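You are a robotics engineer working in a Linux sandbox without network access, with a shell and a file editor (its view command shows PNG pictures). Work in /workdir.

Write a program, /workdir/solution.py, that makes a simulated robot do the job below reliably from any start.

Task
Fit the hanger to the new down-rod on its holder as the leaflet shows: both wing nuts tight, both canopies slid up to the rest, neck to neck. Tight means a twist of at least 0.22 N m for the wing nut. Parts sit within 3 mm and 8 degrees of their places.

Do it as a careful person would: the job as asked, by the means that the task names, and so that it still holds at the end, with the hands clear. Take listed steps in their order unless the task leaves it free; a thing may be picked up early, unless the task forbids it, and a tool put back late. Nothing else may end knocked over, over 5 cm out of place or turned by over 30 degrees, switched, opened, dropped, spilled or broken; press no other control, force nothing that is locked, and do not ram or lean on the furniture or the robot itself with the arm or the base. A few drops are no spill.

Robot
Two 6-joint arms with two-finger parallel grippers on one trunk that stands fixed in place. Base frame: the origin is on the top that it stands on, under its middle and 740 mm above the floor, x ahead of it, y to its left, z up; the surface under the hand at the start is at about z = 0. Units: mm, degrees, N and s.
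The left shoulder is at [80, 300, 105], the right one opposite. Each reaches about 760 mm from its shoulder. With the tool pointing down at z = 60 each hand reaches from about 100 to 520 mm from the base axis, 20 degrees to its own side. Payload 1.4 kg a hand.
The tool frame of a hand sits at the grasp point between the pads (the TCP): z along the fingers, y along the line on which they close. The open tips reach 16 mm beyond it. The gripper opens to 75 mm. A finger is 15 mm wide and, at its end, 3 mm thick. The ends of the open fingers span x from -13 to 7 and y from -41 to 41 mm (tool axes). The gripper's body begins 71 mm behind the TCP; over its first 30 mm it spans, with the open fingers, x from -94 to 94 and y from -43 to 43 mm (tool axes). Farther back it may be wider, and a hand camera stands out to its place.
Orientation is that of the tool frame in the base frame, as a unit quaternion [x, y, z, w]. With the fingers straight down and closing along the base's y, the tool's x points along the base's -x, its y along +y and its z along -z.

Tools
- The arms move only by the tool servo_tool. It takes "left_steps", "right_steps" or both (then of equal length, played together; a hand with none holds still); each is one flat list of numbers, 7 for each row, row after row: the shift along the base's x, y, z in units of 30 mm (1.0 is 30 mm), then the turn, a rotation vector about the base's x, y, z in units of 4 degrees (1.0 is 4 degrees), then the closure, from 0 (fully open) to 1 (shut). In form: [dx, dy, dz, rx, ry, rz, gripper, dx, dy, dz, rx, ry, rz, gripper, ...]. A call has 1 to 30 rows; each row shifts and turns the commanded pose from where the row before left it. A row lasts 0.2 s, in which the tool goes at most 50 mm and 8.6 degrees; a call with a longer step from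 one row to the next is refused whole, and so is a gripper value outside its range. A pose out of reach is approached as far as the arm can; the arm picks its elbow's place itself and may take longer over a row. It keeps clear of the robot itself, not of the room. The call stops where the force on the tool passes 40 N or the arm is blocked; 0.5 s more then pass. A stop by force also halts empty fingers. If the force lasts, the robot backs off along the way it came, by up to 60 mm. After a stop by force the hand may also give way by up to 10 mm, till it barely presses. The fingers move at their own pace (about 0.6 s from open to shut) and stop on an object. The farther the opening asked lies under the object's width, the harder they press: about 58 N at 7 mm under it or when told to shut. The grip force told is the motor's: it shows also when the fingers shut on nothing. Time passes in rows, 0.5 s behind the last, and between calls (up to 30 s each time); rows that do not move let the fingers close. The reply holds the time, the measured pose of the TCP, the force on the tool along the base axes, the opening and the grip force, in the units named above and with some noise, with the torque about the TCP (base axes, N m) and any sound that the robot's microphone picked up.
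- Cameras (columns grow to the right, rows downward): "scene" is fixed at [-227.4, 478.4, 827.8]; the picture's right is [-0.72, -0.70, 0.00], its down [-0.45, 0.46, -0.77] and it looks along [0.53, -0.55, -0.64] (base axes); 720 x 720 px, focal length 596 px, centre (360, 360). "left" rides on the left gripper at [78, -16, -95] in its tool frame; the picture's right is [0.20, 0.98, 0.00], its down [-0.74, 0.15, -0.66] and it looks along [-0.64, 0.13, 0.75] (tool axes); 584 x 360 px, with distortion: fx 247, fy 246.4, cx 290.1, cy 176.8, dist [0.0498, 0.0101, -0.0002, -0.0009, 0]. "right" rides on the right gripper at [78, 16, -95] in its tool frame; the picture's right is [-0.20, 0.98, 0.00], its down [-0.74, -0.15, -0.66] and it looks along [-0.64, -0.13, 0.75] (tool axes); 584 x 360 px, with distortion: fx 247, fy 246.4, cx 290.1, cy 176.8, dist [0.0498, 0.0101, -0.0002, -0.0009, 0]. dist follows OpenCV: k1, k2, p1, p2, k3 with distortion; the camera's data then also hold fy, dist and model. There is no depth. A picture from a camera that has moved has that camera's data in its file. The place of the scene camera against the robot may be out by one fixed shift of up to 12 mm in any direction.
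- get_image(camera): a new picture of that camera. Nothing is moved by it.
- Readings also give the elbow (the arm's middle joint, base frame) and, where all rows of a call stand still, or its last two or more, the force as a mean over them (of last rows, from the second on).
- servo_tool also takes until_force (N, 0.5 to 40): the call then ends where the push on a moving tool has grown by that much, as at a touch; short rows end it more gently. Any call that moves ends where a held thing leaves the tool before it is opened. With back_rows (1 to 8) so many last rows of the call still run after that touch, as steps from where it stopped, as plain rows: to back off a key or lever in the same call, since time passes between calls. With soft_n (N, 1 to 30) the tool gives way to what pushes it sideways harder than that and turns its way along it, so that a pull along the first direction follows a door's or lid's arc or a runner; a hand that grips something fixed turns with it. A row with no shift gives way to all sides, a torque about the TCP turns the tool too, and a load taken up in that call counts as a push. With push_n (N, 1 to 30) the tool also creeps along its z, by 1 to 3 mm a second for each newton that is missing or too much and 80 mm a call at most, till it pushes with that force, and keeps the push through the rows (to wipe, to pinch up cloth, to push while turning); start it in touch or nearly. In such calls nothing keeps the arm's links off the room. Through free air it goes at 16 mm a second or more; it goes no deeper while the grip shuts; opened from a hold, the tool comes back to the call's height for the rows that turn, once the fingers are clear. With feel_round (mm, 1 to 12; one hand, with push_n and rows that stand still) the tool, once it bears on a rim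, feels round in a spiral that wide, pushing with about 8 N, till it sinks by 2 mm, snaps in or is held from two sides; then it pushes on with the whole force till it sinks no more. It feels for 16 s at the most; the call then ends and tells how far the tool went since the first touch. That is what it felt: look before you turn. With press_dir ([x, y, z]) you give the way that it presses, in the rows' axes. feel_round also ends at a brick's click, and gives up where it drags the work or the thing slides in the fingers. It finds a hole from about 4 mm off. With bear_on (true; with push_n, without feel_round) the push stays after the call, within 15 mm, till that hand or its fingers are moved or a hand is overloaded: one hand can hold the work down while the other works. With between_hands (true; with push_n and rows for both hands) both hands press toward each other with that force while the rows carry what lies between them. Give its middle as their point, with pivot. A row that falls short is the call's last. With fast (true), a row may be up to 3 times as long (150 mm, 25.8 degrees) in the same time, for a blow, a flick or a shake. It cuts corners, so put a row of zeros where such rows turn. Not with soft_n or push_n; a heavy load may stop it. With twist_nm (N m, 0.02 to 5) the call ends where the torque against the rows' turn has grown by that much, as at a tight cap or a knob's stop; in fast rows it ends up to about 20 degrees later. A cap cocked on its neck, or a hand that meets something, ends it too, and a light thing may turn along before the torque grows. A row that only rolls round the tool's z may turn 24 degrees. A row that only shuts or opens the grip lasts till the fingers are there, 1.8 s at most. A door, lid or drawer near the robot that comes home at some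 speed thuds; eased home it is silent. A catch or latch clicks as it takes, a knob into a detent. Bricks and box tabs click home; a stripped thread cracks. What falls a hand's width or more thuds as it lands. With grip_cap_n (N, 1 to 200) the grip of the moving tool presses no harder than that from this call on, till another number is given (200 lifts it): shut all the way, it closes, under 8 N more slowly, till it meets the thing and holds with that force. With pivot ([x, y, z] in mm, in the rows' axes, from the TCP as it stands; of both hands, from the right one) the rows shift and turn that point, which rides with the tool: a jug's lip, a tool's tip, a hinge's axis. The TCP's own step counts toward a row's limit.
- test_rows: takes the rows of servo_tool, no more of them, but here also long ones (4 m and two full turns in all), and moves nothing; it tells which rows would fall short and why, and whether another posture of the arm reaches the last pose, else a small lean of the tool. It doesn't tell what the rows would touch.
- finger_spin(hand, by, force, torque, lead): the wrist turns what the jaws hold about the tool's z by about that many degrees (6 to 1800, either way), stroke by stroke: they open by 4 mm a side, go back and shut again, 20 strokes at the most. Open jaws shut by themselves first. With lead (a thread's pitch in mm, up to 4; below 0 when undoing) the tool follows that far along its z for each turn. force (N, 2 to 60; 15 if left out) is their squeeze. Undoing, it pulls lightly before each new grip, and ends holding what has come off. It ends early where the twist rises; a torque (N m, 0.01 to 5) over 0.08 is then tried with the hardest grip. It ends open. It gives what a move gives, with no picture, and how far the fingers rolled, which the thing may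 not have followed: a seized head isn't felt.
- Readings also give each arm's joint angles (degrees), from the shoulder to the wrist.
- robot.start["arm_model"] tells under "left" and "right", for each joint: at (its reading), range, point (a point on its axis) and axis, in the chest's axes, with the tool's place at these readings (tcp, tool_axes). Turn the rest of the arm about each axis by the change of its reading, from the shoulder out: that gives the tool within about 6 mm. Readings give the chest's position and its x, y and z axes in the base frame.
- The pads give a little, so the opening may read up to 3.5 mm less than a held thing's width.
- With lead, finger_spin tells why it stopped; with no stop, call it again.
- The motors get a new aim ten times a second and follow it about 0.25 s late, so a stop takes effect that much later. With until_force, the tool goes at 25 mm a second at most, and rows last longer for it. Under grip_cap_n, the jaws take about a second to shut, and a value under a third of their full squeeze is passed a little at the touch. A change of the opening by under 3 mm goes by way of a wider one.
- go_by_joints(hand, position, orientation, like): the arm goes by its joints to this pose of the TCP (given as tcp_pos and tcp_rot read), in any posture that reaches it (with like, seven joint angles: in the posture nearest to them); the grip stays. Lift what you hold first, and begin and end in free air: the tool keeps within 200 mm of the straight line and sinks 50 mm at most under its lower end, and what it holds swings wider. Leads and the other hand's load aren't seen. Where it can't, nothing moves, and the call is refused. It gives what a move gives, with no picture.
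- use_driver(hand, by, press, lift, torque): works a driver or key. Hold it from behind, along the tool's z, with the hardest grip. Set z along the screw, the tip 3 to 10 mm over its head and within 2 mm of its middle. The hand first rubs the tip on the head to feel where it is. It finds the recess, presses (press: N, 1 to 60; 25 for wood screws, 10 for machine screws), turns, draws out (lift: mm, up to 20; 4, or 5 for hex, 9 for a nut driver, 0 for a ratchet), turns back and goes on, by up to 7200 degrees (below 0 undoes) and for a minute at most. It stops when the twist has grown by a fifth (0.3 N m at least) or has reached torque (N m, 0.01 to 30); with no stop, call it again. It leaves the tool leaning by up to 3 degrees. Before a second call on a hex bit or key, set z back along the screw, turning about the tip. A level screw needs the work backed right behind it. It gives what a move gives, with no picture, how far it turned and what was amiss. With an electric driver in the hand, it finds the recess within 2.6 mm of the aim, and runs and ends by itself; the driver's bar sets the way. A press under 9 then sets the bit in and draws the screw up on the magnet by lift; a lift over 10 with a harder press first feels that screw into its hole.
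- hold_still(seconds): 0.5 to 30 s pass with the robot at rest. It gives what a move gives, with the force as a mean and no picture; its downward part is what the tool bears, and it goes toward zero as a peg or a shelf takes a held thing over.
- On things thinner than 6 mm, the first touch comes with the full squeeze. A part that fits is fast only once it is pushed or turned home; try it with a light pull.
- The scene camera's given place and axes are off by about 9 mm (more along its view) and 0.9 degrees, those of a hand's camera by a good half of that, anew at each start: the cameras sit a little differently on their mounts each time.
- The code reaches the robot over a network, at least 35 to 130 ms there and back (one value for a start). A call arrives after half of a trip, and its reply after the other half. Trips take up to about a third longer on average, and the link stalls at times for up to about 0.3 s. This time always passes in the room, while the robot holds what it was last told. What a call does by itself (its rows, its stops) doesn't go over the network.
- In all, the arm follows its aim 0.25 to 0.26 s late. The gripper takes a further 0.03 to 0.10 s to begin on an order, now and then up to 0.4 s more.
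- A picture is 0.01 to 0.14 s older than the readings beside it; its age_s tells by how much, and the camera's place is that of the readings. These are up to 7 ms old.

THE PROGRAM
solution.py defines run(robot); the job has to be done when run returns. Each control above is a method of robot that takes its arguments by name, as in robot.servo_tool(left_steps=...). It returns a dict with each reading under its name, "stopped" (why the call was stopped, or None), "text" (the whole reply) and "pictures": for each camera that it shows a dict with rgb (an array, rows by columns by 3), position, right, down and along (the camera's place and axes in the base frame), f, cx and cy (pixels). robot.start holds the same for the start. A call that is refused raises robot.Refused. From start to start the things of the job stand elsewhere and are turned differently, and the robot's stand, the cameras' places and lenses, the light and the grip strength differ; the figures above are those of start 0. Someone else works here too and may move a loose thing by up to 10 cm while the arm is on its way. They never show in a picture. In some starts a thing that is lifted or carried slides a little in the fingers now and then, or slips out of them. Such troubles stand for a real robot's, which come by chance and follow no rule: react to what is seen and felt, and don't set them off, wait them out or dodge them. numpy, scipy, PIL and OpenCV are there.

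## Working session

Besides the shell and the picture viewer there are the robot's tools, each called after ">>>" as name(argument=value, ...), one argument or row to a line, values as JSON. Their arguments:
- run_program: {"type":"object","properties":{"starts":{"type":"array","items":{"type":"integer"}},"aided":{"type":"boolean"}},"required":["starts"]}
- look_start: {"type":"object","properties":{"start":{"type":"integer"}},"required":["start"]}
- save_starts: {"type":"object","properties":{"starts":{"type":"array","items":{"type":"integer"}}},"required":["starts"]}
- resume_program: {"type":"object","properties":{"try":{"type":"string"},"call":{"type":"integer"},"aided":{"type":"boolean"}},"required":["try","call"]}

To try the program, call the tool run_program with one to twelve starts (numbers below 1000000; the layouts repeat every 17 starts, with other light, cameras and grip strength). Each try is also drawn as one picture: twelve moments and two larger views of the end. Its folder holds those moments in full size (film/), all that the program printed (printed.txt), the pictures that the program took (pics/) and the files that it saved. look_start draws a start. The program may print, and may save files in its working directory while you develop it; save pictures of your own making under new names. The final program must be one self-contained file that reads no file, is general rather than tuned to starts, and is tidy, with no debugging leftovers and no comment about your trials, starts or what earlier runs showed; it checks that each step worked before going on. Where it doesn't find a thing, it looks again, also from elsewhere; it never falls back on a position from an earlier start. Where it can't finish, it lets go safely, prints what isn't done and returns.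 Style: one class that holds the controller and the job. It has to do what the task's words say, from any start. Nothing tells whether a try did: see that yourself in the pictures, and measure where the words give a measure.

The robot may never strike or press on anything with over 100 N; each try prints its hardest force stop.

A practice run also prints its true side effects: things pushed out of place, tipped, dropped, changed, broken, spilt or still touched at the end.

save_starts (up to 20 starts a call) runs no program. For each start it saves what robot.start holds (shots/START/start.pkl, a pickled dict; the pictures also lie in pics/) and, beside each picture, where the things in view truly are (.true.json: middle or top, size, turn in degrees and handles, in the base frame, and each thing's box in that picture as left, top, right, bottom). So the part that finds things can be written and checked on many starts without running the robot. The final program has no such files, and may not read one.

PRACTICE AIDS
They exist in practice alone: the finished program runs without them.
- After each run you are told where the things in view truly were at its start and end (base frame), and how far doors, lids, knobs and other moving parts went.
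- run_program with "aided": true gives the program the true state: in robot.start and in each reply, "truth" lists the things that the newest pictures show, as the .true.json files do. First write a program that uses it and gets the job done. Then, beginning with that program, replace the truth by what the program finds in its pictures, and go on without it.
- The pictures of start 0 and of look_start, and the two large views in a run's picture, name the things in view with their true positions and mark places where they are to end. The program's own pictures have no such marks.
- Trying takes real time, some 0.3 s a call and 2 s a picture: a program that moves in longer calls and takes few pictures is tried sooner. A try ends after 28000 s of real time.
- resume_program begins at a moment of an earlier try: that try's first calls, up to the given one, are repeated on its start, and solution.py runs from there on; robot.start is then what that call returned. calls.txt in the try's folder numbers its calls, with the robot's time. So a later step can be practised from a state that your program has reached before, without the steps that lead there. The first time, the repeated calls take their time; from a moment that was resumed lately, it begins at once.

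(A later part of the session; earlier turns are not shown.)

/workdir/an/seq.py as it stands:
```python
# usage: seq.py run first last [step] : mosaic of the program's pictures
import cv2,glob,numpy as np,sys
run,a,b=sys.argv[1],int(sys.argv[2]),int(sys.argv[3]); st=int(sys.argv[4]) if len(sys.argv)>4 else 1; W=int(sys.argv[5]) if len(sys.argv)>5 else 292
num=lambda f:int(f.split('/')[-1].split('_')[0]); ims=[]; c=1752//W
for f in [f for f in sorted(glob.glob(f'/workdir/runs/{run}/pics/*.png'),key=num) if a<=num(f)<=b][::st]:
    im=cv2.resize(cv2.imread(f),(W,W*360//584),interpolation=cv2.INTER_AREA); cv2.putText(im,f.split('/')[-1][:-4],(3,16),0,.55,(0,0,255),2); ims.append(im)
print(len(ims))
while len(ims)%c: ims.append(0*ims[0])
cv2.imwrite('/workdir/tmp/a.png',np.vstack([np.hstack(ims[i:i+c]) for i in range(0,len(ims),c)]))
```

>>> run_program(
  starts=[1372,1373,1374,1375,1376,1377,1378,1379,1380,1381,1382,1383],
)

```text
start 1372: the program ran to its end; ended at 1489 s after 872 calls; force stops 0; side effects: none; picture: runs/032_start1372/film.png
truly, at the start (base frame, mm): hanger bolt middle [273.0, -115.0, 21.0], turned 34.0 degrees; hanger strap middle [383.0, -32.0, 2.0], turned -74.0 degrees; new down-rod middle [347.0, -290.0, 12.0], turned 16.0 degrees; brass bush middle [176.0, 311.0, 9.0], turned -76.0 degrees; rubber reel middle [626.0, 253.0, 9.0], turned 5.0 degrees; hanger strap middle [361.0, -170.0, 3.0], turned -69.0 degrees; wide washer middle [386.0, 263.0, 9.0], turned -113.0 degrees; wide washer middle [436.0, 251.0, 9.0], turned -57.0 degrees; new canopy middle [325.0, -397.0, 26.0], turned 160.0 degrees; new canopy middle [454.0, -580.0, 26.0], turned 60.0 degrees; wing nut middle [423.0, 76.0, 9.0], turned -91.0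 degrees; wing nut middle [212.0, -100.0, 9.0], turned -37.0 degrees; yellow plug middle [399.0, 392.0, 7.0], turned -90.0 degrees; yellow test lead middle [287.0, 450.0, 3.0]; yellow plug middle [399.0, 508.0, 7.0], turned -90.0 degrees; hanger leaflet middle [606.0, -100.0, 214.0], turned -90.0 degrees
truly, at the end (base frame, mm): hanger bolt middle [460.0, 64.0, 56.0], turned -96.0 degrees; hanger bolt middle [460.0, 0.0, 56.0], turned -155.0 degrees; hanger strap middle [460.0, 32.0, 42.0], turned -91.0 degrees; new down-rod middle [461.0, -135.0, 53.0], turned -90.0 degrees; rubber reel middle [461.0, 64.0, 52.0], turned -147.0 degrees; hanger strap middle [460.0, 32.0, 63.0], turned -89.0 degrees; wide washer middle [460.0, 64.0, 66.0], turned -170.0 degrees; wide washer middle [460.0, 0.0, 66.0], turned 69.0 degrees; new canopy middle [461.0, -182.0, 52.0], turned -90.0 degrees; new canopy middle [461.0, -235.0, 52.0], turned 90.0 degrees; wing nut middle [460.0, 64.0, 76.0], turned -117.0 degrees; wing nut middle [460.0, 0.0, 76.0], turned 65.0 degrees; hanger leaflet middle [606.0, -100.0, 214.0], turned -90.0 degrees; yellow test lead middle [287.0, 450.0, 3.0]; yellow plug middle [399.0, 508.0, 7.0], turned -90.0 degrees; black plug middle [399.0, 567.0, 7.0], turned -90.0 degrees
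Setback with the lower strap: the strap does not go onto its place.
The hanger and both canopies are fitted.

start 1373: the program ran to its end; ended at 1390 s after 839 calls; force stops 0; side effects: none; picture: runs/032_start1373/film.png
truly, at the start (base frame, mm): hanger bolt middle [335.0, 592.0, 21.0], turned -154.0 degrees; hanger bolt middle [379.0, 600.0, 21.0], turned 4.0 degrees; hanger strap middle [322.0, 300.0, 14.0], turned -102.0 degrees; new down-rod middle [193.0, -51.0, 9.0], turned -57.0 degrees; rubber reel middle [226.0, 141.0, 9.0], turned 158.0 degrees; hanger strap middle [363.0, 108.0, 2.0], turned -110.0 degrees; wide washer middle [355.0, 493.0, 9.0], turned -122.0 degrees; wide washer middle [420.0, 432.0, 9.0], turned -58.0 degrees; new canopy middle [449.0, -34.0, 26.0], turned 78.0 degrees; new canopy middle [607.0, -209.0, 26.0], turned -9.0 degrees; wing nut middle [214.0, 378.0, 9.0], turned -146.0 degrees; wing nut middle [174.0, 432.0, 9.0], turned -78.0 degrees; yellow test lead middle [287.0, 700.0, 3.0]; yellow plug middle [399.0, 642.0, 7.0], turned -90.0 degrees; yellow plug middle [399.0, 758.0, 7.0], turned -90.0 degrees; black plug middle [399.0, 817.0, 7.0], turned -90.0 degrees
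truly, at the end (base frame, mm): hanger strap middle [460.0, 282.0, 42.0], turned -90.0 degrees; new down-rod middle [461.0, 115.0, 53.0], turned -90.0 degrees; rubber reel middle [461.0, 314.0, 52.0], turned -173.0 degrees; hanger strap middle [460.0, 282.0, 63.0], turned 90.0 degrees; wide washer middle [460.0, 314.0, 66.0], turned 52.0 degrees; wide washer middle [460.0, 250.0, 66.0], turned -100.0 degrees; new canopy middle [461.0, 69.0, 52.0], turned -90.0 degrees; new canopy middle [461.0, 15.0, 52.0], turned 90.0 degrees; wing nut middle [460.0, 250.0, 76.0], turned -75.0 degrees; wing nut middle [460.0, 314.0, 76.0], turned -161.0 degrees; hanger leaflet middle [606.0, 150.0, 214.0], turned -90.0 degrees
Setback with the outer washer: the washer is not where it should be.
Setback with the inner washer: the washer is not where it should be.
Setback with the first canopy: the canopy is not where it should be.
The hanger and both canopies are fitted.

start 1374: the program ran to its end; ended at 1371 s after 814 calls; force stops 0; side effects: none; picture: runs/032_start1374/film.png
truly, at the start (base frame, mm): hanger bolt middle [611.0, 395.0, 21.0], turned 80.0 degrees; hanger bolt middle [318.0, 497.0, 21.0], turned 156.0 degrees; hanger strap middle [388.0, 91.0, 2.0], turned -101.0 degrees; new down-rod middle [142.0, -35.0, 9.0], turned -94.0 degrees; brass bush middle [464.0, 380.0, 17.0], turned 17.0 degrees; rubber reel middle [456.0, 280.0, 13.0], turned -150.0 degrees; hanger strap middle [305.0, 69.0, 12.0], turned -70.0 degrees; wide washer middle [322.0, 393.0, 9.0], turned -105.0 degrees; wide washer middle [408.0, 367.0, 9.0], turned -71.0 degrees; new canopy middle [251.0, -335.0, 26.0], turned 69.0 degrees; new canopy middle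 [589.0, -327.0, 26.0], turned -32.0 degrees; wing nut middle [432.0, 413.0, 17.0], turned -3.0 degrees; wing nut middle [465.0, 98.0, 17.0], turned -97.0 degrees; yellow plug middle [399.0, 542.0, 7.0], turned -90.0 degrees; hanger leaflet middle [606.0, 47.0, 214.0], turned -90.0 degrees; yellow test lead middle [287.0, 600.0, 3.0]
truly, at the end (base frame, mm): hanger strap middle [460.0, 182.0, 63.0], turned 90.0 degrees; new down-rod middle [461.0, 15.0, 53.0], turned -90.0 degrees; rubber reel middle [460.0, 214.0, 53.0], turned -154.0 degrees; hanger strap middle [460.0, 182.0, 42.0], turned 89.0 degrees; wide washer middle [460.0, 214.0, 66.0], turned 88.0 degrees; wide washer middle [460.0, 150.0, 66.0], turned 27.0 degrees; new canopy middle [461.0, -32.0, 52.0], turned -90.0 degrees; new canopy middle [461.0, -85.0, 52.0], turned 90.0 degrees; wing nut middle [460.0, 150.0, 76.0], turned -112.0 degrees; wing nut middle [459.0, 214.0, 76.0], turned -51.0 degrees; hanger leaflet middle [606.0, 47.0, 214.0], turned -90.0 degrees; yellow test lead middle [287.0, 600.0, 3.0]; yellow plug middle [399.0, 542.0, 7.0], turned -90.0 degrees; yellow plug middle [399.0, 658.0, 7.0], turned -90.0 degrees; black plug middle [399.0, 717.0, 7.0], turned -90.0 degrees
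The hanger and both canopies are fitted.

start 1375: the program ran to its end; ended at 1148 s after 571 calls; force stops 0; side effects: none; picture: runs/032_start1375/film.png
truly, at the start (base frame, mm): hanger bolt middle [154.0, -44.0, 21.0], turned -18.0 degrees; hanger bolt middle [586.0, 107.0, 21.0], turned 93.0 degrees; hanger strap middle [262.0, -162.0, 2.0], turned -99.0 degrees; new down-rod middle [241.0, -495.0, 12.0], turned -180.0 degrees; brass bush middle [508.0, 21.0, 17.0], turned -68.0 degrees; rubber reel middle [633.0, 22.0, 9.0], turned -169.0 degrees; hanger strap middle [351.0, -129.0, 8.0], turned -81.0 degrees; wide washer middle [413.0, 38.0, 9.0], turned -78.0 degrees; wide washer middle [395.0, 83.0, 9.0], turned -91.0 degrees; new canopy middle [442.0, -387.0, 26.0], turned 158.0 degrees; wing nut middle [560.0, 57.0, 9.0], turned 50.0 degrees; wing nut middle [522.0, 213.0, 9.0], turned 170.0 degrees; yellow plug middle [399.0, 242.0, 7.0], turned -90.0 degrees; yellow plug middle [399.0, 358.0, 7.0], turned -90.0 degrees; yellow test lead middle [287.0, 300.0, 3.0]; black plug middle [399.0, 417.0, 7.0], turned -90.0 degrees
truly, at the end (base frame, mm): hanger strap middle [460.0, -118.0, 42.0], turned 90.0 degrees; new down-rod middle [460.0, -285.0, 53.0], turned -90.0 degrees; rubber reel middle [461.0, -86.0, 53.0], turned -109.0 degrees; hanger strap middle [350.0, -123.0, 2.0], turned -90.0 degrees; wide washer middle [413.0, 38.0, 9.0], turned -78.0 degrees; wide washer middle [395.0, 83.0, 9.0], turned -91.0 degrees; new canopy middle [426.0, -618.0, 26.0], turned -84.0 degrees; new canopy middle [160.0, -645.0, 26.0], turned -150.0 degrees; wing nut middle [560.0, 57.0, 9.0], turned 50.0 degrees; wing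 nut middle [522.0, 213.0, 9.0], turned 170.0 degrees; yellow test lead middle [287.0, 300.0, 3.0]; black plug middle [399.0, 417.0, 7.0], turned -90.0 degrees; yellow plug middle [399.0, 358.0, 7.0], turned -90.0 degrees; yellow plug middle [399.0, 242.0, 7.0], turned -90.0 degrees
Setback with the upper strap: the strap is not where it should be.
Setback with the upper strap: the strap has slipped.
Setback with the upper strap: no way was found to take the strap.
Setback with the upper strap: no way was found to take the strap.
Setback with the upper strap: no way was found to take the strap.
Setback with the upper strap: no way was found to take the strap.
Setback with the upper strap: no way was found to take the strap.
Setback with the upper strap: no way was found to take the strap.
Setback with the upper strap: no way was found to take the strap.
Setback with the upper strap: no way was found to take the strap.
Setback with the upper strap: no way was found to take the strap.
Setback with the upper strap: no way was found to take the strap.
Setback with the upper strap: no way was found to take the strap.
Setback with the upper strap: no way was found to take the strap.
Setback with the upper strap: no way was found to take the strap.
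Setback with the upper strap: no way was found to take the strap.
Setback with the upper strap: no way was found to take the strap.
Setback with the upper strap: no way was found to take the strap.
Setback with the upper strap: no way was found to take the strap.
Setback with the upper strap: no way was found to take the strap.
Setback with the upper strap: no way was found to take the strap.
Setback with the upper strap: no way was found to take the strap.
Setback with the upper strap: no way was found to take the strap.
Setback with the upper strap: no way was found to take the strap.
Setback with the upper strap: no way was found to take the strap.
Setback with the upper strap: no way was found to take the strap.
Setback with the upper strap: no way was found to take the strap.
Setback with the upper strap: no way was found to take the strap.
Setback with the upper strap: no way was found to take the strap.
Setback with the upper strap: no way was found to take the strap.
Setback with the upper strap: no way was found to take the strap.
Stopped: the upper strap could not be fitted
Not fitted: the upper strap, the outer washer, the inner washer, the inner wing nut, the outer wing nut, the first canopy, the second canopy

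start 1376: the program ran to its end; ended at 1488 s after 897 calls; force stops 0; side effects: none; picture: runs/032_start1376/film.png
truly, at the start (base frame, mm): hanger bolt middle [507.0, 494.0, 21.0], turned -119.0 degrees; hanger bolt middle [272.0, 237.0, 21.0], turned -38.0 degrees; hanger strap middle [373.0, 197.0, 2.0], turned -69.0 degrees; new down-rod middle [175.0, -161.0, 11.0], turned -19.0 degrees; brass bush middle [470.0, 270.0, 9.0], turned -136.0 degrees; rubber reel middle [560.0, 465.0, 9.0], turned -66.0 degrees; hanger strap middle [386.0, -33.0, 2.0], turned -64.0 degrees; wide washer middle [379.0, 410.0, 9.0], turned -99.0 degrees; wide washer middle [395.0, 359.0, 9.0], turned -106.0 degrees; new canopy middle [415.0, -297.0, 26.0], turned 34.0 degrees; new canopy middle [608.0, -279.0, 26.0], turned -62.0 degrees; wing nut middle [525.0, 312.0, 17.0], turned 12.0 degrees; wing nut middle [242.0, 279.0, 9.0], turned 152.0 degrees; yellow plug middle [399.0, 542.0, 7.0], turned -90.0 degrees; hanger leaflet middle [608.0, 51.0, 214.0], turned -91.0 degrees; yellow test lead middle [287.0, 600.0, 3.0]
truly, at the end (base frame, mm): hanger bolt middle [460.0, 150.0, 56.0], turned -156.0 degrees; hanger bolt middle [460.0, 214.0, 56.0], turned -35.0 degrees; hanger strap middle [460.0, 182.0, 42.0], turned 90.0 degrees; new down-rod middle [461.0, 15.0, 53.0], turned -90.0 degrees; rubber reel middle [460.0, 214.0, 52.0], turned -109.0 degrees; hanger strap middle [460.0, 183.0, 63.0], turned -90.0 degrees; wide washer middle [460.0, 215.0, 66.0], turned -7.0 degrees; wide washer middle [460.0, 150.0, 66.0], turned -110.0 degrees; new canopy middle [461.0, -31.0, 52.0], turned -90.0 degrees; new canopy middle [461.0, -85.0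, 52.0], turned 90.0 degrees; wing nut middle [460.0, 214.0, 76.0], turned 102.0 degrees; wing nut middle [460.0, 150.0, 76.0], turned 92.0 degrees; hanger leaflet middle [608.0, 51.0, 214.0], turned -91.0 degrees; yellow test lead middle [287.0, 600.0, 3.0]; yellow plug middle [399.0, 542.0, 7.0], turned -90.0 degrees; yellow plug middle [399.0, 658.0, 7.0], turned -90.0 degrees
Setback with the inner washer: the washer is not where it should be.
The hanger and both canopies are fitted.

start 1377: the program ran to its end; ended at 1676 s after 947 calls; force stops 0; side effects: none; picture: runs/032_start1377/film.png
truly, at the start (base frame, mm): hanger bolt middle [467.0, 48.0, 21.0], turned 70.0 degrees; hanger bolt middle [255.0, 270.0, 21.0], turned 145.0 degrees; hanger strap middle [315.0, 15.0, 14.0], turned -77.0 degrees; new down-rod middle [251.0, -219.0, 9.0], turned 81.0 degrees; brass bush middle [555.0, 98.0, 9.0], turned 55.0 degrees; rubber reel middle [579.0, 330.0, 9.0], turned -83.0 degrees; hanger strap middle [355.0, -228.0, 2.0], turned -81.0 degrees; wide washer middle [428.0, 187.0, 9.0], turned -98.0 degrees; new canopy middle [438.0, -401.0, 26.0], turned 11.0 degrees; wing nut middle [209.0, 141.0, 9.0], turned -107.0 degrees; wing nut middle [384.0, -72.0, 9.0], turned 161.0 degrees; yellow plug middle [399.0, 342.0, 7.0], turned -90.0 degrees; yellow test lead middle [287.0, 400.0, 3.0]; yellow plug middle [399.0, 458.0, 7.0], turned -90.0 degrees; hanger leaflet middle [606.0, -150.0, 214.0], turned -90.0 degrees; black plug middle [399.0, 517.0, 7.0], turned -90.0 degrees
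truly, at the end (base frame, mm): hanger bolt middle [460.0, -50.0, 56.0], turned -96.0 degrees; hanger bolt middle [460.0, 14.0, 56.0], turned 87.0 degrees; hanger strap middle [460.0, -18.0, 63.0], turned -90.0 degrees; new down-rod middle [461.0, -185.0, 53.0], turned -90.0 degrees; rubber reel middle [460.0, 14.0, 52.0], turned -113.0 degrees; hanger strap middle [460.0, -18.0, 42.0], turned 89.0 degrees; wide washer middle [460.0, 14.0, 66.0], turned 4.0 degrees; wide washer middle [460.0, -50.0, 66.0], turned -128.0 degrees; new canopy middle [461.0, -285.0, 52.0], turned 90.0 degrees; new canopy middle [461.0, -231.0, 52.0], turned -90.0 degrees; wing nut middle [460.0, 14.0, 76.0], turned -119.0 degrees; wing nut middle [460.0, -50.0, 76.0], turned 133.0 degrees; hanger leaflet middle [606.0, -150.0, 214.0], turned -90.0 degrees; yellow test lead middle [287.0, 400.0, 3.0]; black plug middle [399.0, 517.0, 7.0], turned -90.0 degrees; yellow plug middle [399.0, 458.0, 7.0], turned -90.0 degrees
Setback with the inner bolt: the bolt is not where it should be.
Setback with the rod: the canopy is not where it should be.
Setback with the outer washer: the washer has slipped.
The hanger and both canopies are fitted.

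start 1378: the program ran to its end; ended at 1523 s after 880 calls; force stops 0; side effects: none; picture: runs/032_start1378/film.png
truly, at the start (base frame, mm): hanger bolt middle [197.0, 239.0, 21.0], turned -169.0 degrees; hanger bolt middle [232.0, 170.0, 21.0], turned -157.0 degrees; hanger strap middle [400.0, 294.0, 2.0], turned -100.0 degrees; new down-rod middle [407.0, -78.0, 9.0], turned 75.0 degrees; brass bush middle [471.0, 369.0, 9.0], turned 97.0 degrees; rubber reel middle [505.0, 566.0, 14.0], turned -43.0 degrees; hanger strap middle [369.0, 150.0, 2.0], turned -113.0 degrees; wide washer middle [351.0, 506.0, 9.0], turned -65.0 degrees; wide washer middle [421.0, 512.0, 9.0], turned -108.0 degrees; new canopy middle [217.0, -195.0, 26.0], turned -67.0 degrees; new canopy middle [332.0, -291.0, 26.0], turned -59.0 degrees; wing nut middle [579.0, 472.0, 9.0], turned -26.0 degrees; wing nut middle [565.0, 407.0, 9.0], turned 25.0 degrees; yellow test lead middle [287.0, 700.0, 3.0]; yellow plug middle [399.0, 642.0, 7.0], turned -90.0 degrees; black plug middle [399.0, 817.0, 7.0], turned -90.0 degrees
truly, at the end (base frame, mm): hanger strap middle [460.0, 282.0, 42.0], turned 89.0 degrees; new down-rod middle [460.0, 115.0, 53.0], turned 90.0 degrees; rubber reel middle [459.0, 314.0, 53.0], turned 138.0 degrees; hanger strap middle [459.0, 282.0, 64.0], turned 90.0 degrees; wide washer middle [459.0, 314.0, 66.0], turned 81.0 degrees; new canopy middle [460.0, 68.0, 52.0], turned -90.0 degrees; new canopy middle [461.0, 15.0, 52.0], turned 90.0 degrees; wing nut middle [459.0, 250.0, 76.0], turned -49.0 degrees; wing nut middle [459.0, 314.0, 76.0], turned 96.0 degrees; hanger leaflet middle [606.0, 150.0, 214.0], turned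 -90.0 degrees
Setback with the inner washer: the washer is not where it should be.
The hanger and both canopies are fitted.

start 1379: the program ran to its end; ended at 2031 s after 1085 calls; force stops 0; side effects: none; picture: runs/032_start1379/film.png
truly, at the start (base frame, mm): hanger bolt middle [457.0, 183.0, 21.0], turned -1.0 degrees; hanger bolt middle [387.0, -289.0, 21.0], turned 118.0 degrees; hanger strap middle [309.0, -97.0, 14.0], turned -100.0 degrees; new down-rod middle [354.0, -549.0, 9.0], turned -87.0 degrees; brass bush middle [479.0, -45.0, 9.0], turned 35.0 degrees; rubber reel middle [405.0, -134.0, 9.0], turned -148.0 degrees; hanger strap middle [303.0, -239.0, 9.0], turned -90.0 degrees; wide washer middle [403.0, 118.0, 9.0], turned -93.0 degrees; wide washer middle [333.0, 48.0, 13.0], turned -60.0 degrees; new canopy middle [409.0, -372.0, 26.0], turned -98.0 degrees; new canopy middle [602.0, -620.0, 26.0], turned 93.0 degrees; wing nut middle [423.0, -20.0, 6.0], turned -144.0 degrees; wing nut middle [209.0, -96.0, 9.0], turned -168.0 degrees; yellow plug middle [399.0, 242.0, 7.0], turned -90.0 degrees; yellow plug middle [399.0, 358.0, 7.0], turned -90.0 degrees; yellow test lead middle [287.0, 300.0, 3.0]
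truly, at the end (base frame, mm): hanger bolt middle [460.0, -86.0, 56.0], turned -95.0 degrees; hanger strap middle [460.0, -118.0, 42.0], turned 90.0 degrees; new down-rod middle [460.0, -285.0, 53.0], turned -90.0 degrees; rubber reel middle [460.0, -87.0, 52.0], turned -163.0 degrees; hanger strap middle [460.0, -118.0, 63.0], turned 90.0 degrees; wide washer middle [460.0, -86.0, 66.0], turned 22.0 degrees; wide washer middle [460.0, -150.0, 66.0], turned -23.0 degrees; new canopy middle [461.0, -332.0, 52.0], turned -90.0 degrees; new canopy middle [460.0, -385.0, 52.0], turned 90.0 degrees; wing nut middle [460.0, -86.0, 76.0], turned -56.0 degrees; wing nut middle [460.0, -150.0, 76.0], turned 133.0 degrees; hanger leaflet middle [606.0, -250.0, 214.0], turned -90.0 degrees; yellow test lead middle [287.0, 300.0, 3.0]; black plug middle [399.0, 417.0, 7.0], turned -90.0 degrees; yellow plug middle [399.0, 358.0, 7.0], turned -90.0 degrees; yellow plug middle [399.0, 242.0, 7.0], turned -90.0 degrees
Setback with the rod: the rod has slipped.
Setback with the rod: the rod has slipped.
Setback with the rod: the arm was stopped on its way.
Setback with the rod: the hand was stopped.
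Setback with the outer wing nut: the wing nut is not where it should be.
Setback with the outer wing nut: the wing nut is not where it should be.
Setback with the second canopy: the canopy has slipped.
The hanger and both canopies are fitted.

start 1380: the program ran to its end; ended at 1506 s after 856 calls; force stops 0; side effects: none; picture: runs/032_start1380/film.png
truly, at the start (base frame, mm): hanger bolt middle [248.0, 262.0, 21.0], turned -30.0 degrees; hanger bolt middle [361.0, 518.0, 29.0], turned 29.0 degrees; hanger strap middle [408.0, 216.0, 2.0], turned -103.0 degrees; new down-rod middle [313.0, -259.0, 9.0], turned -26.0 degrees; brass bush middle [360.0, 303.0, 9.0], turned -158.0 degrees; rubber reel middle [451.0, 482.0, 17.0], turned 80.0 degrees; hanger strap middle [363.0, 79.0, 3.0], turned -61.0 degrees; wide washer middle [379.0, 475.0, 9.0], turned -66.0 degrees; wide washer middle [320.0, 455.0, 9.0], turned -95.0 degrees; new canopy middle [141.0, 11.0, 26.0], turned -98.0 degrees; new canopy middle [594.0, -340.0, 26.0], turned 134.0 degrees; wing nut middle [111.0, 505.0, 9.0], turned 81.0 degrees; wing nut middle [599.0, 424.0, 9.0], turned -6.0 degrees; yellow test lead middle [287.0, 700.0, 3.0]; yellow plug middle [399.0, 642.0, 7.0], turned -90.0 degrees; yellow plug middle [399.0, 758.0, 7.0], turned -90.0 degrees
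truly, at the end (base frame, mm): hanger strap middle [460.0, 282.0, 42.0], turned 89.0 degrees; new down-rod middle [461.0, 115.0, 53.0], turned -90.0 degrees; rubber reel middle [460.0, 314.0, 52.0], turned -161.0 degrees; hanger strap middle [460.0, 282.0, 63.0], turned 90.0 degrees; wide washer middle [460.0, 314.0, 66.0], turned 53.0 degrees; wide washer middle [460.0, 251.0, 66.0], turned -52.0 degrees; new canopy middle [461.0, 68.0, 52.0], turned -90.0 degrees; new canopy middle [461.0, 15.0, 52.0], turned 90.0 degrees; wing nut middle [460.0, 250.0, 76.0], turned -94.0 degrees; wing nut middle [460.0, 314.0, 76.0], turned -76.0 degrees; hanger leaflet middle [606.0, 150.0, 214.0], turned -90.0 degrees
Setback with the first canopy: the canopy is not where it should be.
Setback with the first canopy: the canopy is not where it should be.
The hanger and both canopies are fitted.

start 1381: the program ran to its end; ended at 1297 s after 786 calls; force stops 0; side effects: none; picture: runs/032_start1381/film.png
truly, at the start (base frame, mm): hanger bolt middle [222.0, 381.0, 21.0], turned 122.0 degrees; hanger bolt middle [603.0, 511.0, 21.0], turned 138.0 degrees; hanger strap middle [261.0, 225.0, 2.0], turned -88.0 degrees; new down-rod middle [153.0, 13.0, 9.0], turned 117.0 degrees; brass bush middle [449.0, 486.0, 17.0], turned -31.0 degrees; rubber reel middle [414.0, 303.0, 9.0], turned -94.0 degrees; hanger strap middle [386.0, 67.0, 2.0], turned -66.0 degrees; wide washer middle [309.0, 494.0, 9.0], turned -123.0 degrees; wide washer middle [357.0, 512.0, 9.0], turned -88.0 degrees; new canopy middle [362.0, -3.0, 26.0], turned 28.0 degrees; new canopy middle [412.0, -343.0, 26.0], turned 100.0 degrees; wing nut middle [363.0, 583.0,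 9.0], turned -101.0 degrees; wing nut middle [401.0, 215.0, 9.0], turned 92.0 degrees; yellow test lead middle [287.0, 700.0, 3.0]; yellow plug middle [399.0, 642.0, 7.0], turned -90.0 degrees; yellow plug middle [399.0, 758.0, 7.0], turned -90.0 degrees
truly, at the end (base frame, mm): hanger strap middle [460.0, 282.0, 42.0], turned 90.0 degrees; new down-rod middle [461.0, 115.0, 53.0], turned 90.0 degrees; rubber reel middle [459.0, 314.0, 52.0], turned -125.0 degrees; hanger strap middle [460.0, 282.0, 63.0], turned -90.0 degrees; wide washer middle [461.0, 250.0, 66.0], turned 33.0 degrees; wide washer middle [460.0, 314.0, 66.0], turned -84.0 degrees; new canopy middle [461.0, 15.0, 52.0], turned 89.0 degrees; new canopy middle [461.0, 69.0, 52.0], turned -90.0 degrees; wing nut middle [460.0, 314.0, 76.0], turned -86.0 degrees; wing nut middle [460.0, 250.0, 76.0], turned 100.0 degrees; hanger leaflet middle [606.0, 150.0, 214.0], turned -90.0 degrees
Setback with the inner washer: the washer is not where it should be.
The hanger and both canopies are fitted.

start 1382: the program ran to its end; ended at 1467 s after 869 calls; force stops 0; side effects: none; picture: runs/032_start1382/film.png
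truly, at the start (base frame, mm): hanger bolt middle [403.0, 335.0, 29.0], turned -5.0 degrees; hanger bolt middle [468.0, 479.0, 21.0], turned -68.0 degrees; hanger strap middle [276.0, 187.0, 2.0], turned -99.0 degrees; new down-rod middle [175.0, -94.0, 9.0], turned 114.0 degrees; brass bush middle [346.0, 301.0, 17.0], turned 178.0 degrees; rubber reel middle [447.0, 92.0, 17.0], turned 92.0 degrees; hanger strap middle [324.0, -17.0, 4.0], turned -105.0 degrees; wide washer middle [402.0, 403.0, 9.0], turned -82.0 degrees; wide washer middle [337.0, 353.0, 9.0], turned -87.0 degrees; new canopy middle [448.0, -50.0, 26.0], turned -4.0 degrees; new canopy middle [345.0, -446.0, 26.0], turned -150.0 degrees; wing nut middle [414.0, 496.0, 9.0], turned 79.0 degrees; wing nut middle [511.0, 532.0, 9.0], turned 111.0 degrees; yellow plug middle [399.0, 542.0, 7.0], turned -90.0 degrees; hanger leaflet middle [606.0, 50.0, 214.0], turned -90.0 degrees; yellow test lead middle [287.0, 600.0, 3.0]
truly, at the end (base frame, mm): hanger strap middle [460.0, 182.0, 42.0], turned -90.0 degrees; new down-rod middle [461.0, 15.0, 53.0], turned 90.0 degrees; rubber reel middle [460.0, 214.0, 52.0], turned -27.0 degrees; hanger strap middle [460.0, 182.0, 63.0], turned -91.0 degrees; wide washer middle [460.0, 150.0, 66.0], turned -158.0 degrees; wide washer middle [459.0, 214.0, 66.0], turned 118.0 degrees; new canopy middle [461.0, -31.0, 52.0], turned -90.0 degrees; new canopy middle [461.0, -85.0, 52.0], turned 90.0 degrees; wing nut middle [460.0, 150.0, 76.0], turned 98.0 degrees; wing nut middle [460.0, 214.0, 76.0], turned 128.0 degrees; hanger leaflet middle [606.0, 50.0, 214.0], turned -90.0 degrees; yellow test lead middle [287.0, 600.0, 3.0]; yellow plug middle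 [399.0, 542.0, 7.0], turned -90.0 degrees; yellow plug middle [399.0, 658.0, 7.0], turned -90.0 degrees; black plug middle [399.0, 717.0, 7.0], turned -90.0 degrees
Setback with the outer washer: the washer is not where it should be.
The hanger and both canopies are fitted.

start 1383: the program ran to its end; ended at 1952 s after 1245 calls; force stops 0; side effects: none; picture: runs/032_start1383/film.png
truly, at the start (base frame, mm): hanger bolt middle [449.0, 437.0, 21.0], turned 110.0 degrees; hanger bolt middle [404.0, 20.0, 5.0], turned -179.0 degrees; hanger strap middle [287.0, 159.0, 2.0], turned -106.0 degrees; new down-rod middle [354.0, -338.0, 9.0], turned 105.0 degrees; brass bush middle [203.0, 320.0, 9.0], turned 87.0 degrees; rubber reel middle [409.0, 186.0, 9.0], turned -136.0 degrees; hanger strap middle [314.0, -44.0, 9.0], turned -84.0 degrees; wide washer middle [337.0, 359.0, 13.0], turned -113.0 degrees; wide washer middle [395.0, 356.0, 9.0], turned -81.0 degrees; new canopy middle [467.0, -118.0, 26.0], turned 97.0 degrees; new canopy middle [111.0, -158.0, 26.0], turned -60.0 degrees; wing nut middle [227.0, 446.0, 9.0], turned 136.0 degrees; wing nut middle [486.0, 58.0, 17.0], turned 178.0 degrees; yellow plug middle [399.0, 492.0, 7.0], turned -90.0 degrees; yellow test lead middle [287.0, 550.0, 3.0]; yellow plug middle [399.0, 608.0, 7.0], turned -90.0 degrees
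truly, at the end (base frame, mm): hanger strap middle [460.0, 132.0, 42.0], turned 89.0 degrees; new down-rod middle [461.0, -35.0, 53.0], turned -90.0 degrees; rubber reel middle [460.0, 164.0, 52.0], turned 165.0 degrees; hanger strap middle [460.0, 132.0, 63.0], turned -91.0 degrees; wide washer middle [460.0, 100.0, 66.0], turned -158.0 degrees; wide washer middle [460.0, 164.0, 66.0], turned 111.0 degrees; new canopy middle [461.0, -82.0, 52.0], turned -90.0 degrees; new canopy middle [461.0, -135.0, 52.0], turned 90.0 degrees; wing nut middle [460.0, 100.0, 76.0], turned 82.0 degrees; wing nut middle [460.0, 164.0, 76.0], turned -101.0 degrees; hanger leaflet middle [606.0, 0.0, 214.0], turned -90.0 degrees; yellow test lead middle [287.0, 550.0, 3.0]; yellow plug middle [399.0, 492.0, 7.0], turned -90.0 degrees; yellow plug middle [399.0, 608.0, 7.0], turned -90.0 degrees; black plug middle [399.0, 667.0, 7.0], turned -90.0 degrees
Setback with the inner bolt: the bolt does not go onto its place.
Setback with the inner bolt: the bolt does not go onto its place.
Setback with the inner bolt: the bolt does not go onto its place.
Setback with the inner bolt: the bolt does not go onto its place.
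Setback with the inner washer: the washer is not where it should be.
Setback with the inner washer: the washer is not where it should be.
The hanger and both canopies are fitted.
```

```bash
cd /workdir; python an/seq.py 032_start1375 560 700 1 292; sed -n '/^def bench_boxes/,/^$/p' src/b_models.py; sed -n 128,160p src/b_models.py; grep -A7 '^STRAP = ' src/b_models.py
```

```text
24

def bench_models():
    """The mesh and the solids of the holder, the tray, the racks and the peg board."""
    boxes = [(-26, 26, -207, -92, 0, 8), (-26, 26, REST_END, -207, 0, 43), (-174.8, 70, 86.1, 236.1, 0, 8),
             (-143, -127, -214, 46, 0, 3), (-168.3, -152.5, -505, -315, 0, 3), (65, 78, -632, -448, 0, 77.5)]
    meshes = [plate_with_hole(26, low, high, 0, HOLDER_TOP, circle(9, 6) + [0, y], HOLDER_TOP - 0.1, WOOD)
              for y, low, high in ((0, -32, 26), (-PITCH, -92, -32))]
    meshes[0].materials[-6:] = OTHER
    solids = [block(-26, 26, -92, 26, 0, HOLDER_TOP)]
    for side in (-1, 1):
        boxes += [(*sorted((side * 10.5, side * 20)), REST_END, -207, 43, 54),
                  (-166.8, -133, 157.1 + side * 38, 165.1 + side * 38, 8, 16),
                  (-179.3, -141.5, -418 + side * 95.4, -402 + side * 95.4, 0, 8)]
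        boxes += [(x, x + 7.6, -418 + side * 95.4, -402 + side * 95.4, 8, 16) for x in (-179.3, -149.1)]
        boxes += [(-151, -119, -88 + side * y, -80 + side * y, 0, 12) for y in (48, 92)]
        cup, peg = pose((39.5, 161.1 + side * 38, 0)), pose((65, -540 + side * 54, 52), turn(Y, -81))
        meshes += [placed(tube(12, 8.8, 8, 11.5, WOOD, 16), cup),
                   placed(lathe([(8.5, 0), (8.5, 56), (0, 56)], WOOD, 16), peg)]
        solids += [drum(12, 0, 11.5, cup), drum(9, 0, 57, peg)]
    solids += [block(*sizes) for sizes in boxes]
    return joined(*meshes, *[box(*sizes) for sizes in boxes]), np.concatenate(solids)


BENCH_MESH, WOODEN_SOLIDS = bench_models()
# The leaflet on its stand, the wall with its window, and the test board with its lamp, motor and leads.
ROOM_SOLIDS = np.concatenate([
    block(-4, 25, -215, 215, 0, 305, pose((66, -157, 76), turn(Y, 21))), block(120, 275, -340, 26, 76, 200),
    block(55, 275, -380, 66, 58, 80), block(66, 275, -365, -325, 0, 60), block(66, 275, 11, 51, 0, 60),
    block(270, 400, -1200, 1200, 0, 900), block(198, 275, -1200, 330, 142, 182), block(240, 275, -1200, 330, 180, 900),
    block(5, 242, 379, 1200, 0, 13), drum(25, 0, 114, pose((31, 404, 0))), drum(101, 0, 74, pose((152, 478, 0))),
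    block(60, 175, 455, 600, 0, 175), block(5, 80, 430, 1200, 0, 90), block(60, 275, 590, 1200, 0, 400),
    block(-255, -35, 320, 1200, 0, 14)])
BENCH_SOLIDS = np.r_[WOODEN_SOLIDS, ROOM_SOLIDS]
STRAP = kind_of("strap", 0.03, strap_mesh(), [block(-47, 47, -13, 13, -1.5, 1.5)],
                np.r_[beads([-45, -11, 0], [45, -11, 0], 3, 9), beads([-45, 11, 0], [45, 11, 0], 3, 9)],
                [[x, 0, 0, 0, side, 0, 26, 1.4] for x in (-14, -7, 0, 7, 14) for side in (-1, 1)], 2, True, [(0, 0)],
                spare=[[x, 0, 0, 0, side, 0, 26, 1.4] for x in range(-35, 36, 7) for side in (-1, 1)])
BUSH = kind_of("bush", 0.01, tube(6.4, 4.45, -9.1, 9.1, BRASS, 18), [drum(6.5, -9.3, 9.3)], beads(-4 * Z, 4 * Z, 8, 2),
               pinches_round((0,), 13, (2, 5)), 24, True, [(0, 0), (90, 0)],
               spare=pinches_round((-5, 0, 5), 13, (2,)) + 6 * [[0, 0, 0, 0, 0, side, 18.4, 2] for side in (-1, 1)])
ROD = kind_of("rod", 0.08, rod_mesh(), [drum(9.5, -150, 150, ALONG_X)], beads(-145 * X, 145 * X, 10.5, 22),
```

View /workdir/tmp/a.png

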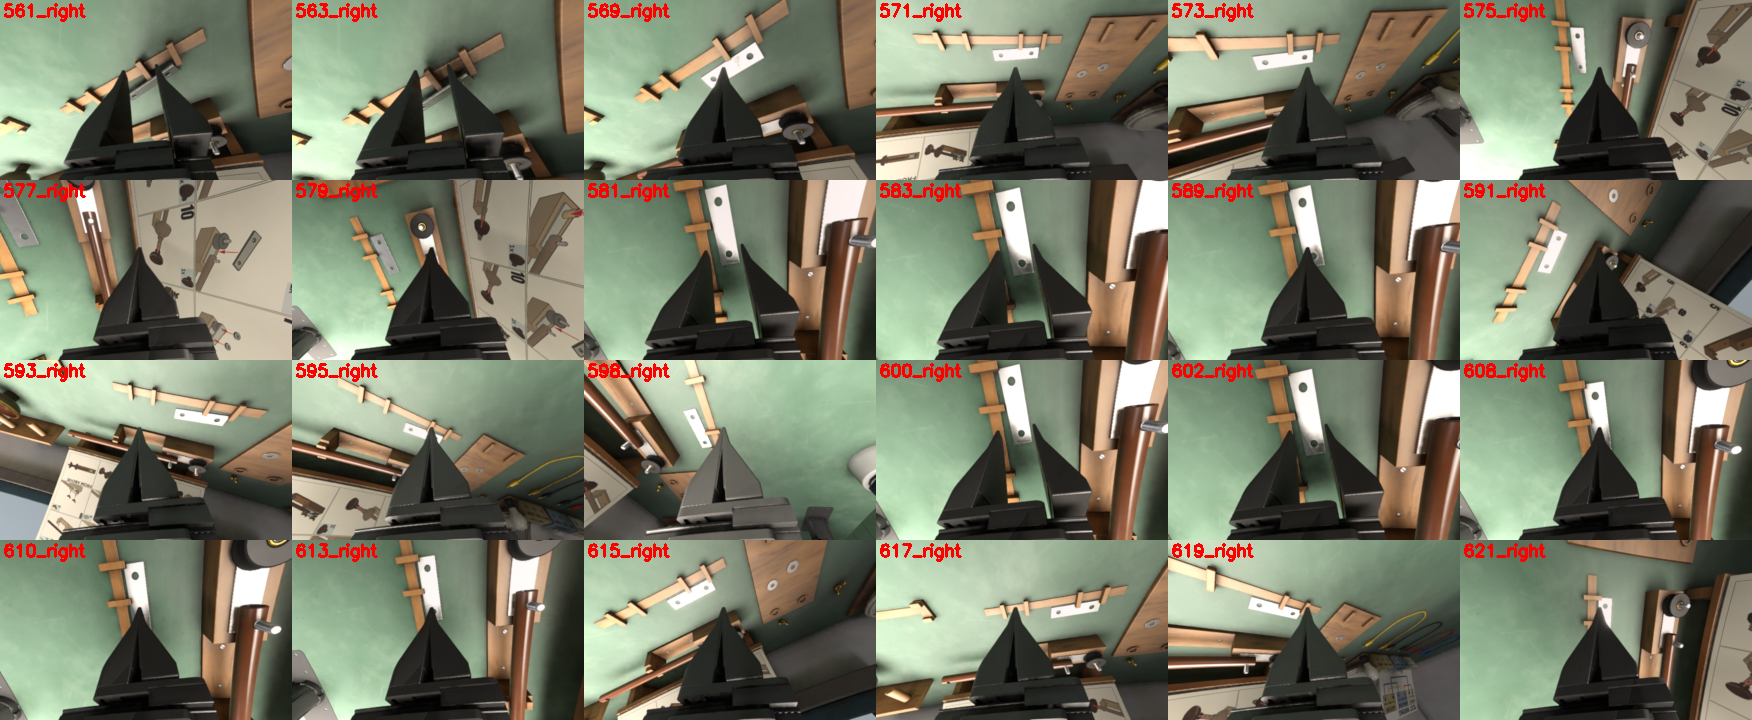

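```bash
cd /workdir; cmp solution.py final_032.py && echo same; wc -l solution.py src/*.py; ls runs | tail -15
```

```text
same
  3112 solution.py
   242 src/a_geometry.py
   396 src/b_models.py
   354 src/c_vision.py
   273 src/c_w_finding.py
   256 src/d_planning.py
  1617 src/e_job.py
  6250 total
031_start1369
031_start1370
031_start1371
032_start1372
032_start1373
032_start1374
032_start1375
032_start1376
032_start1377
032_start1378
032_start1379
032_start1380
032_start1381
032_start1382
032_start1383
```

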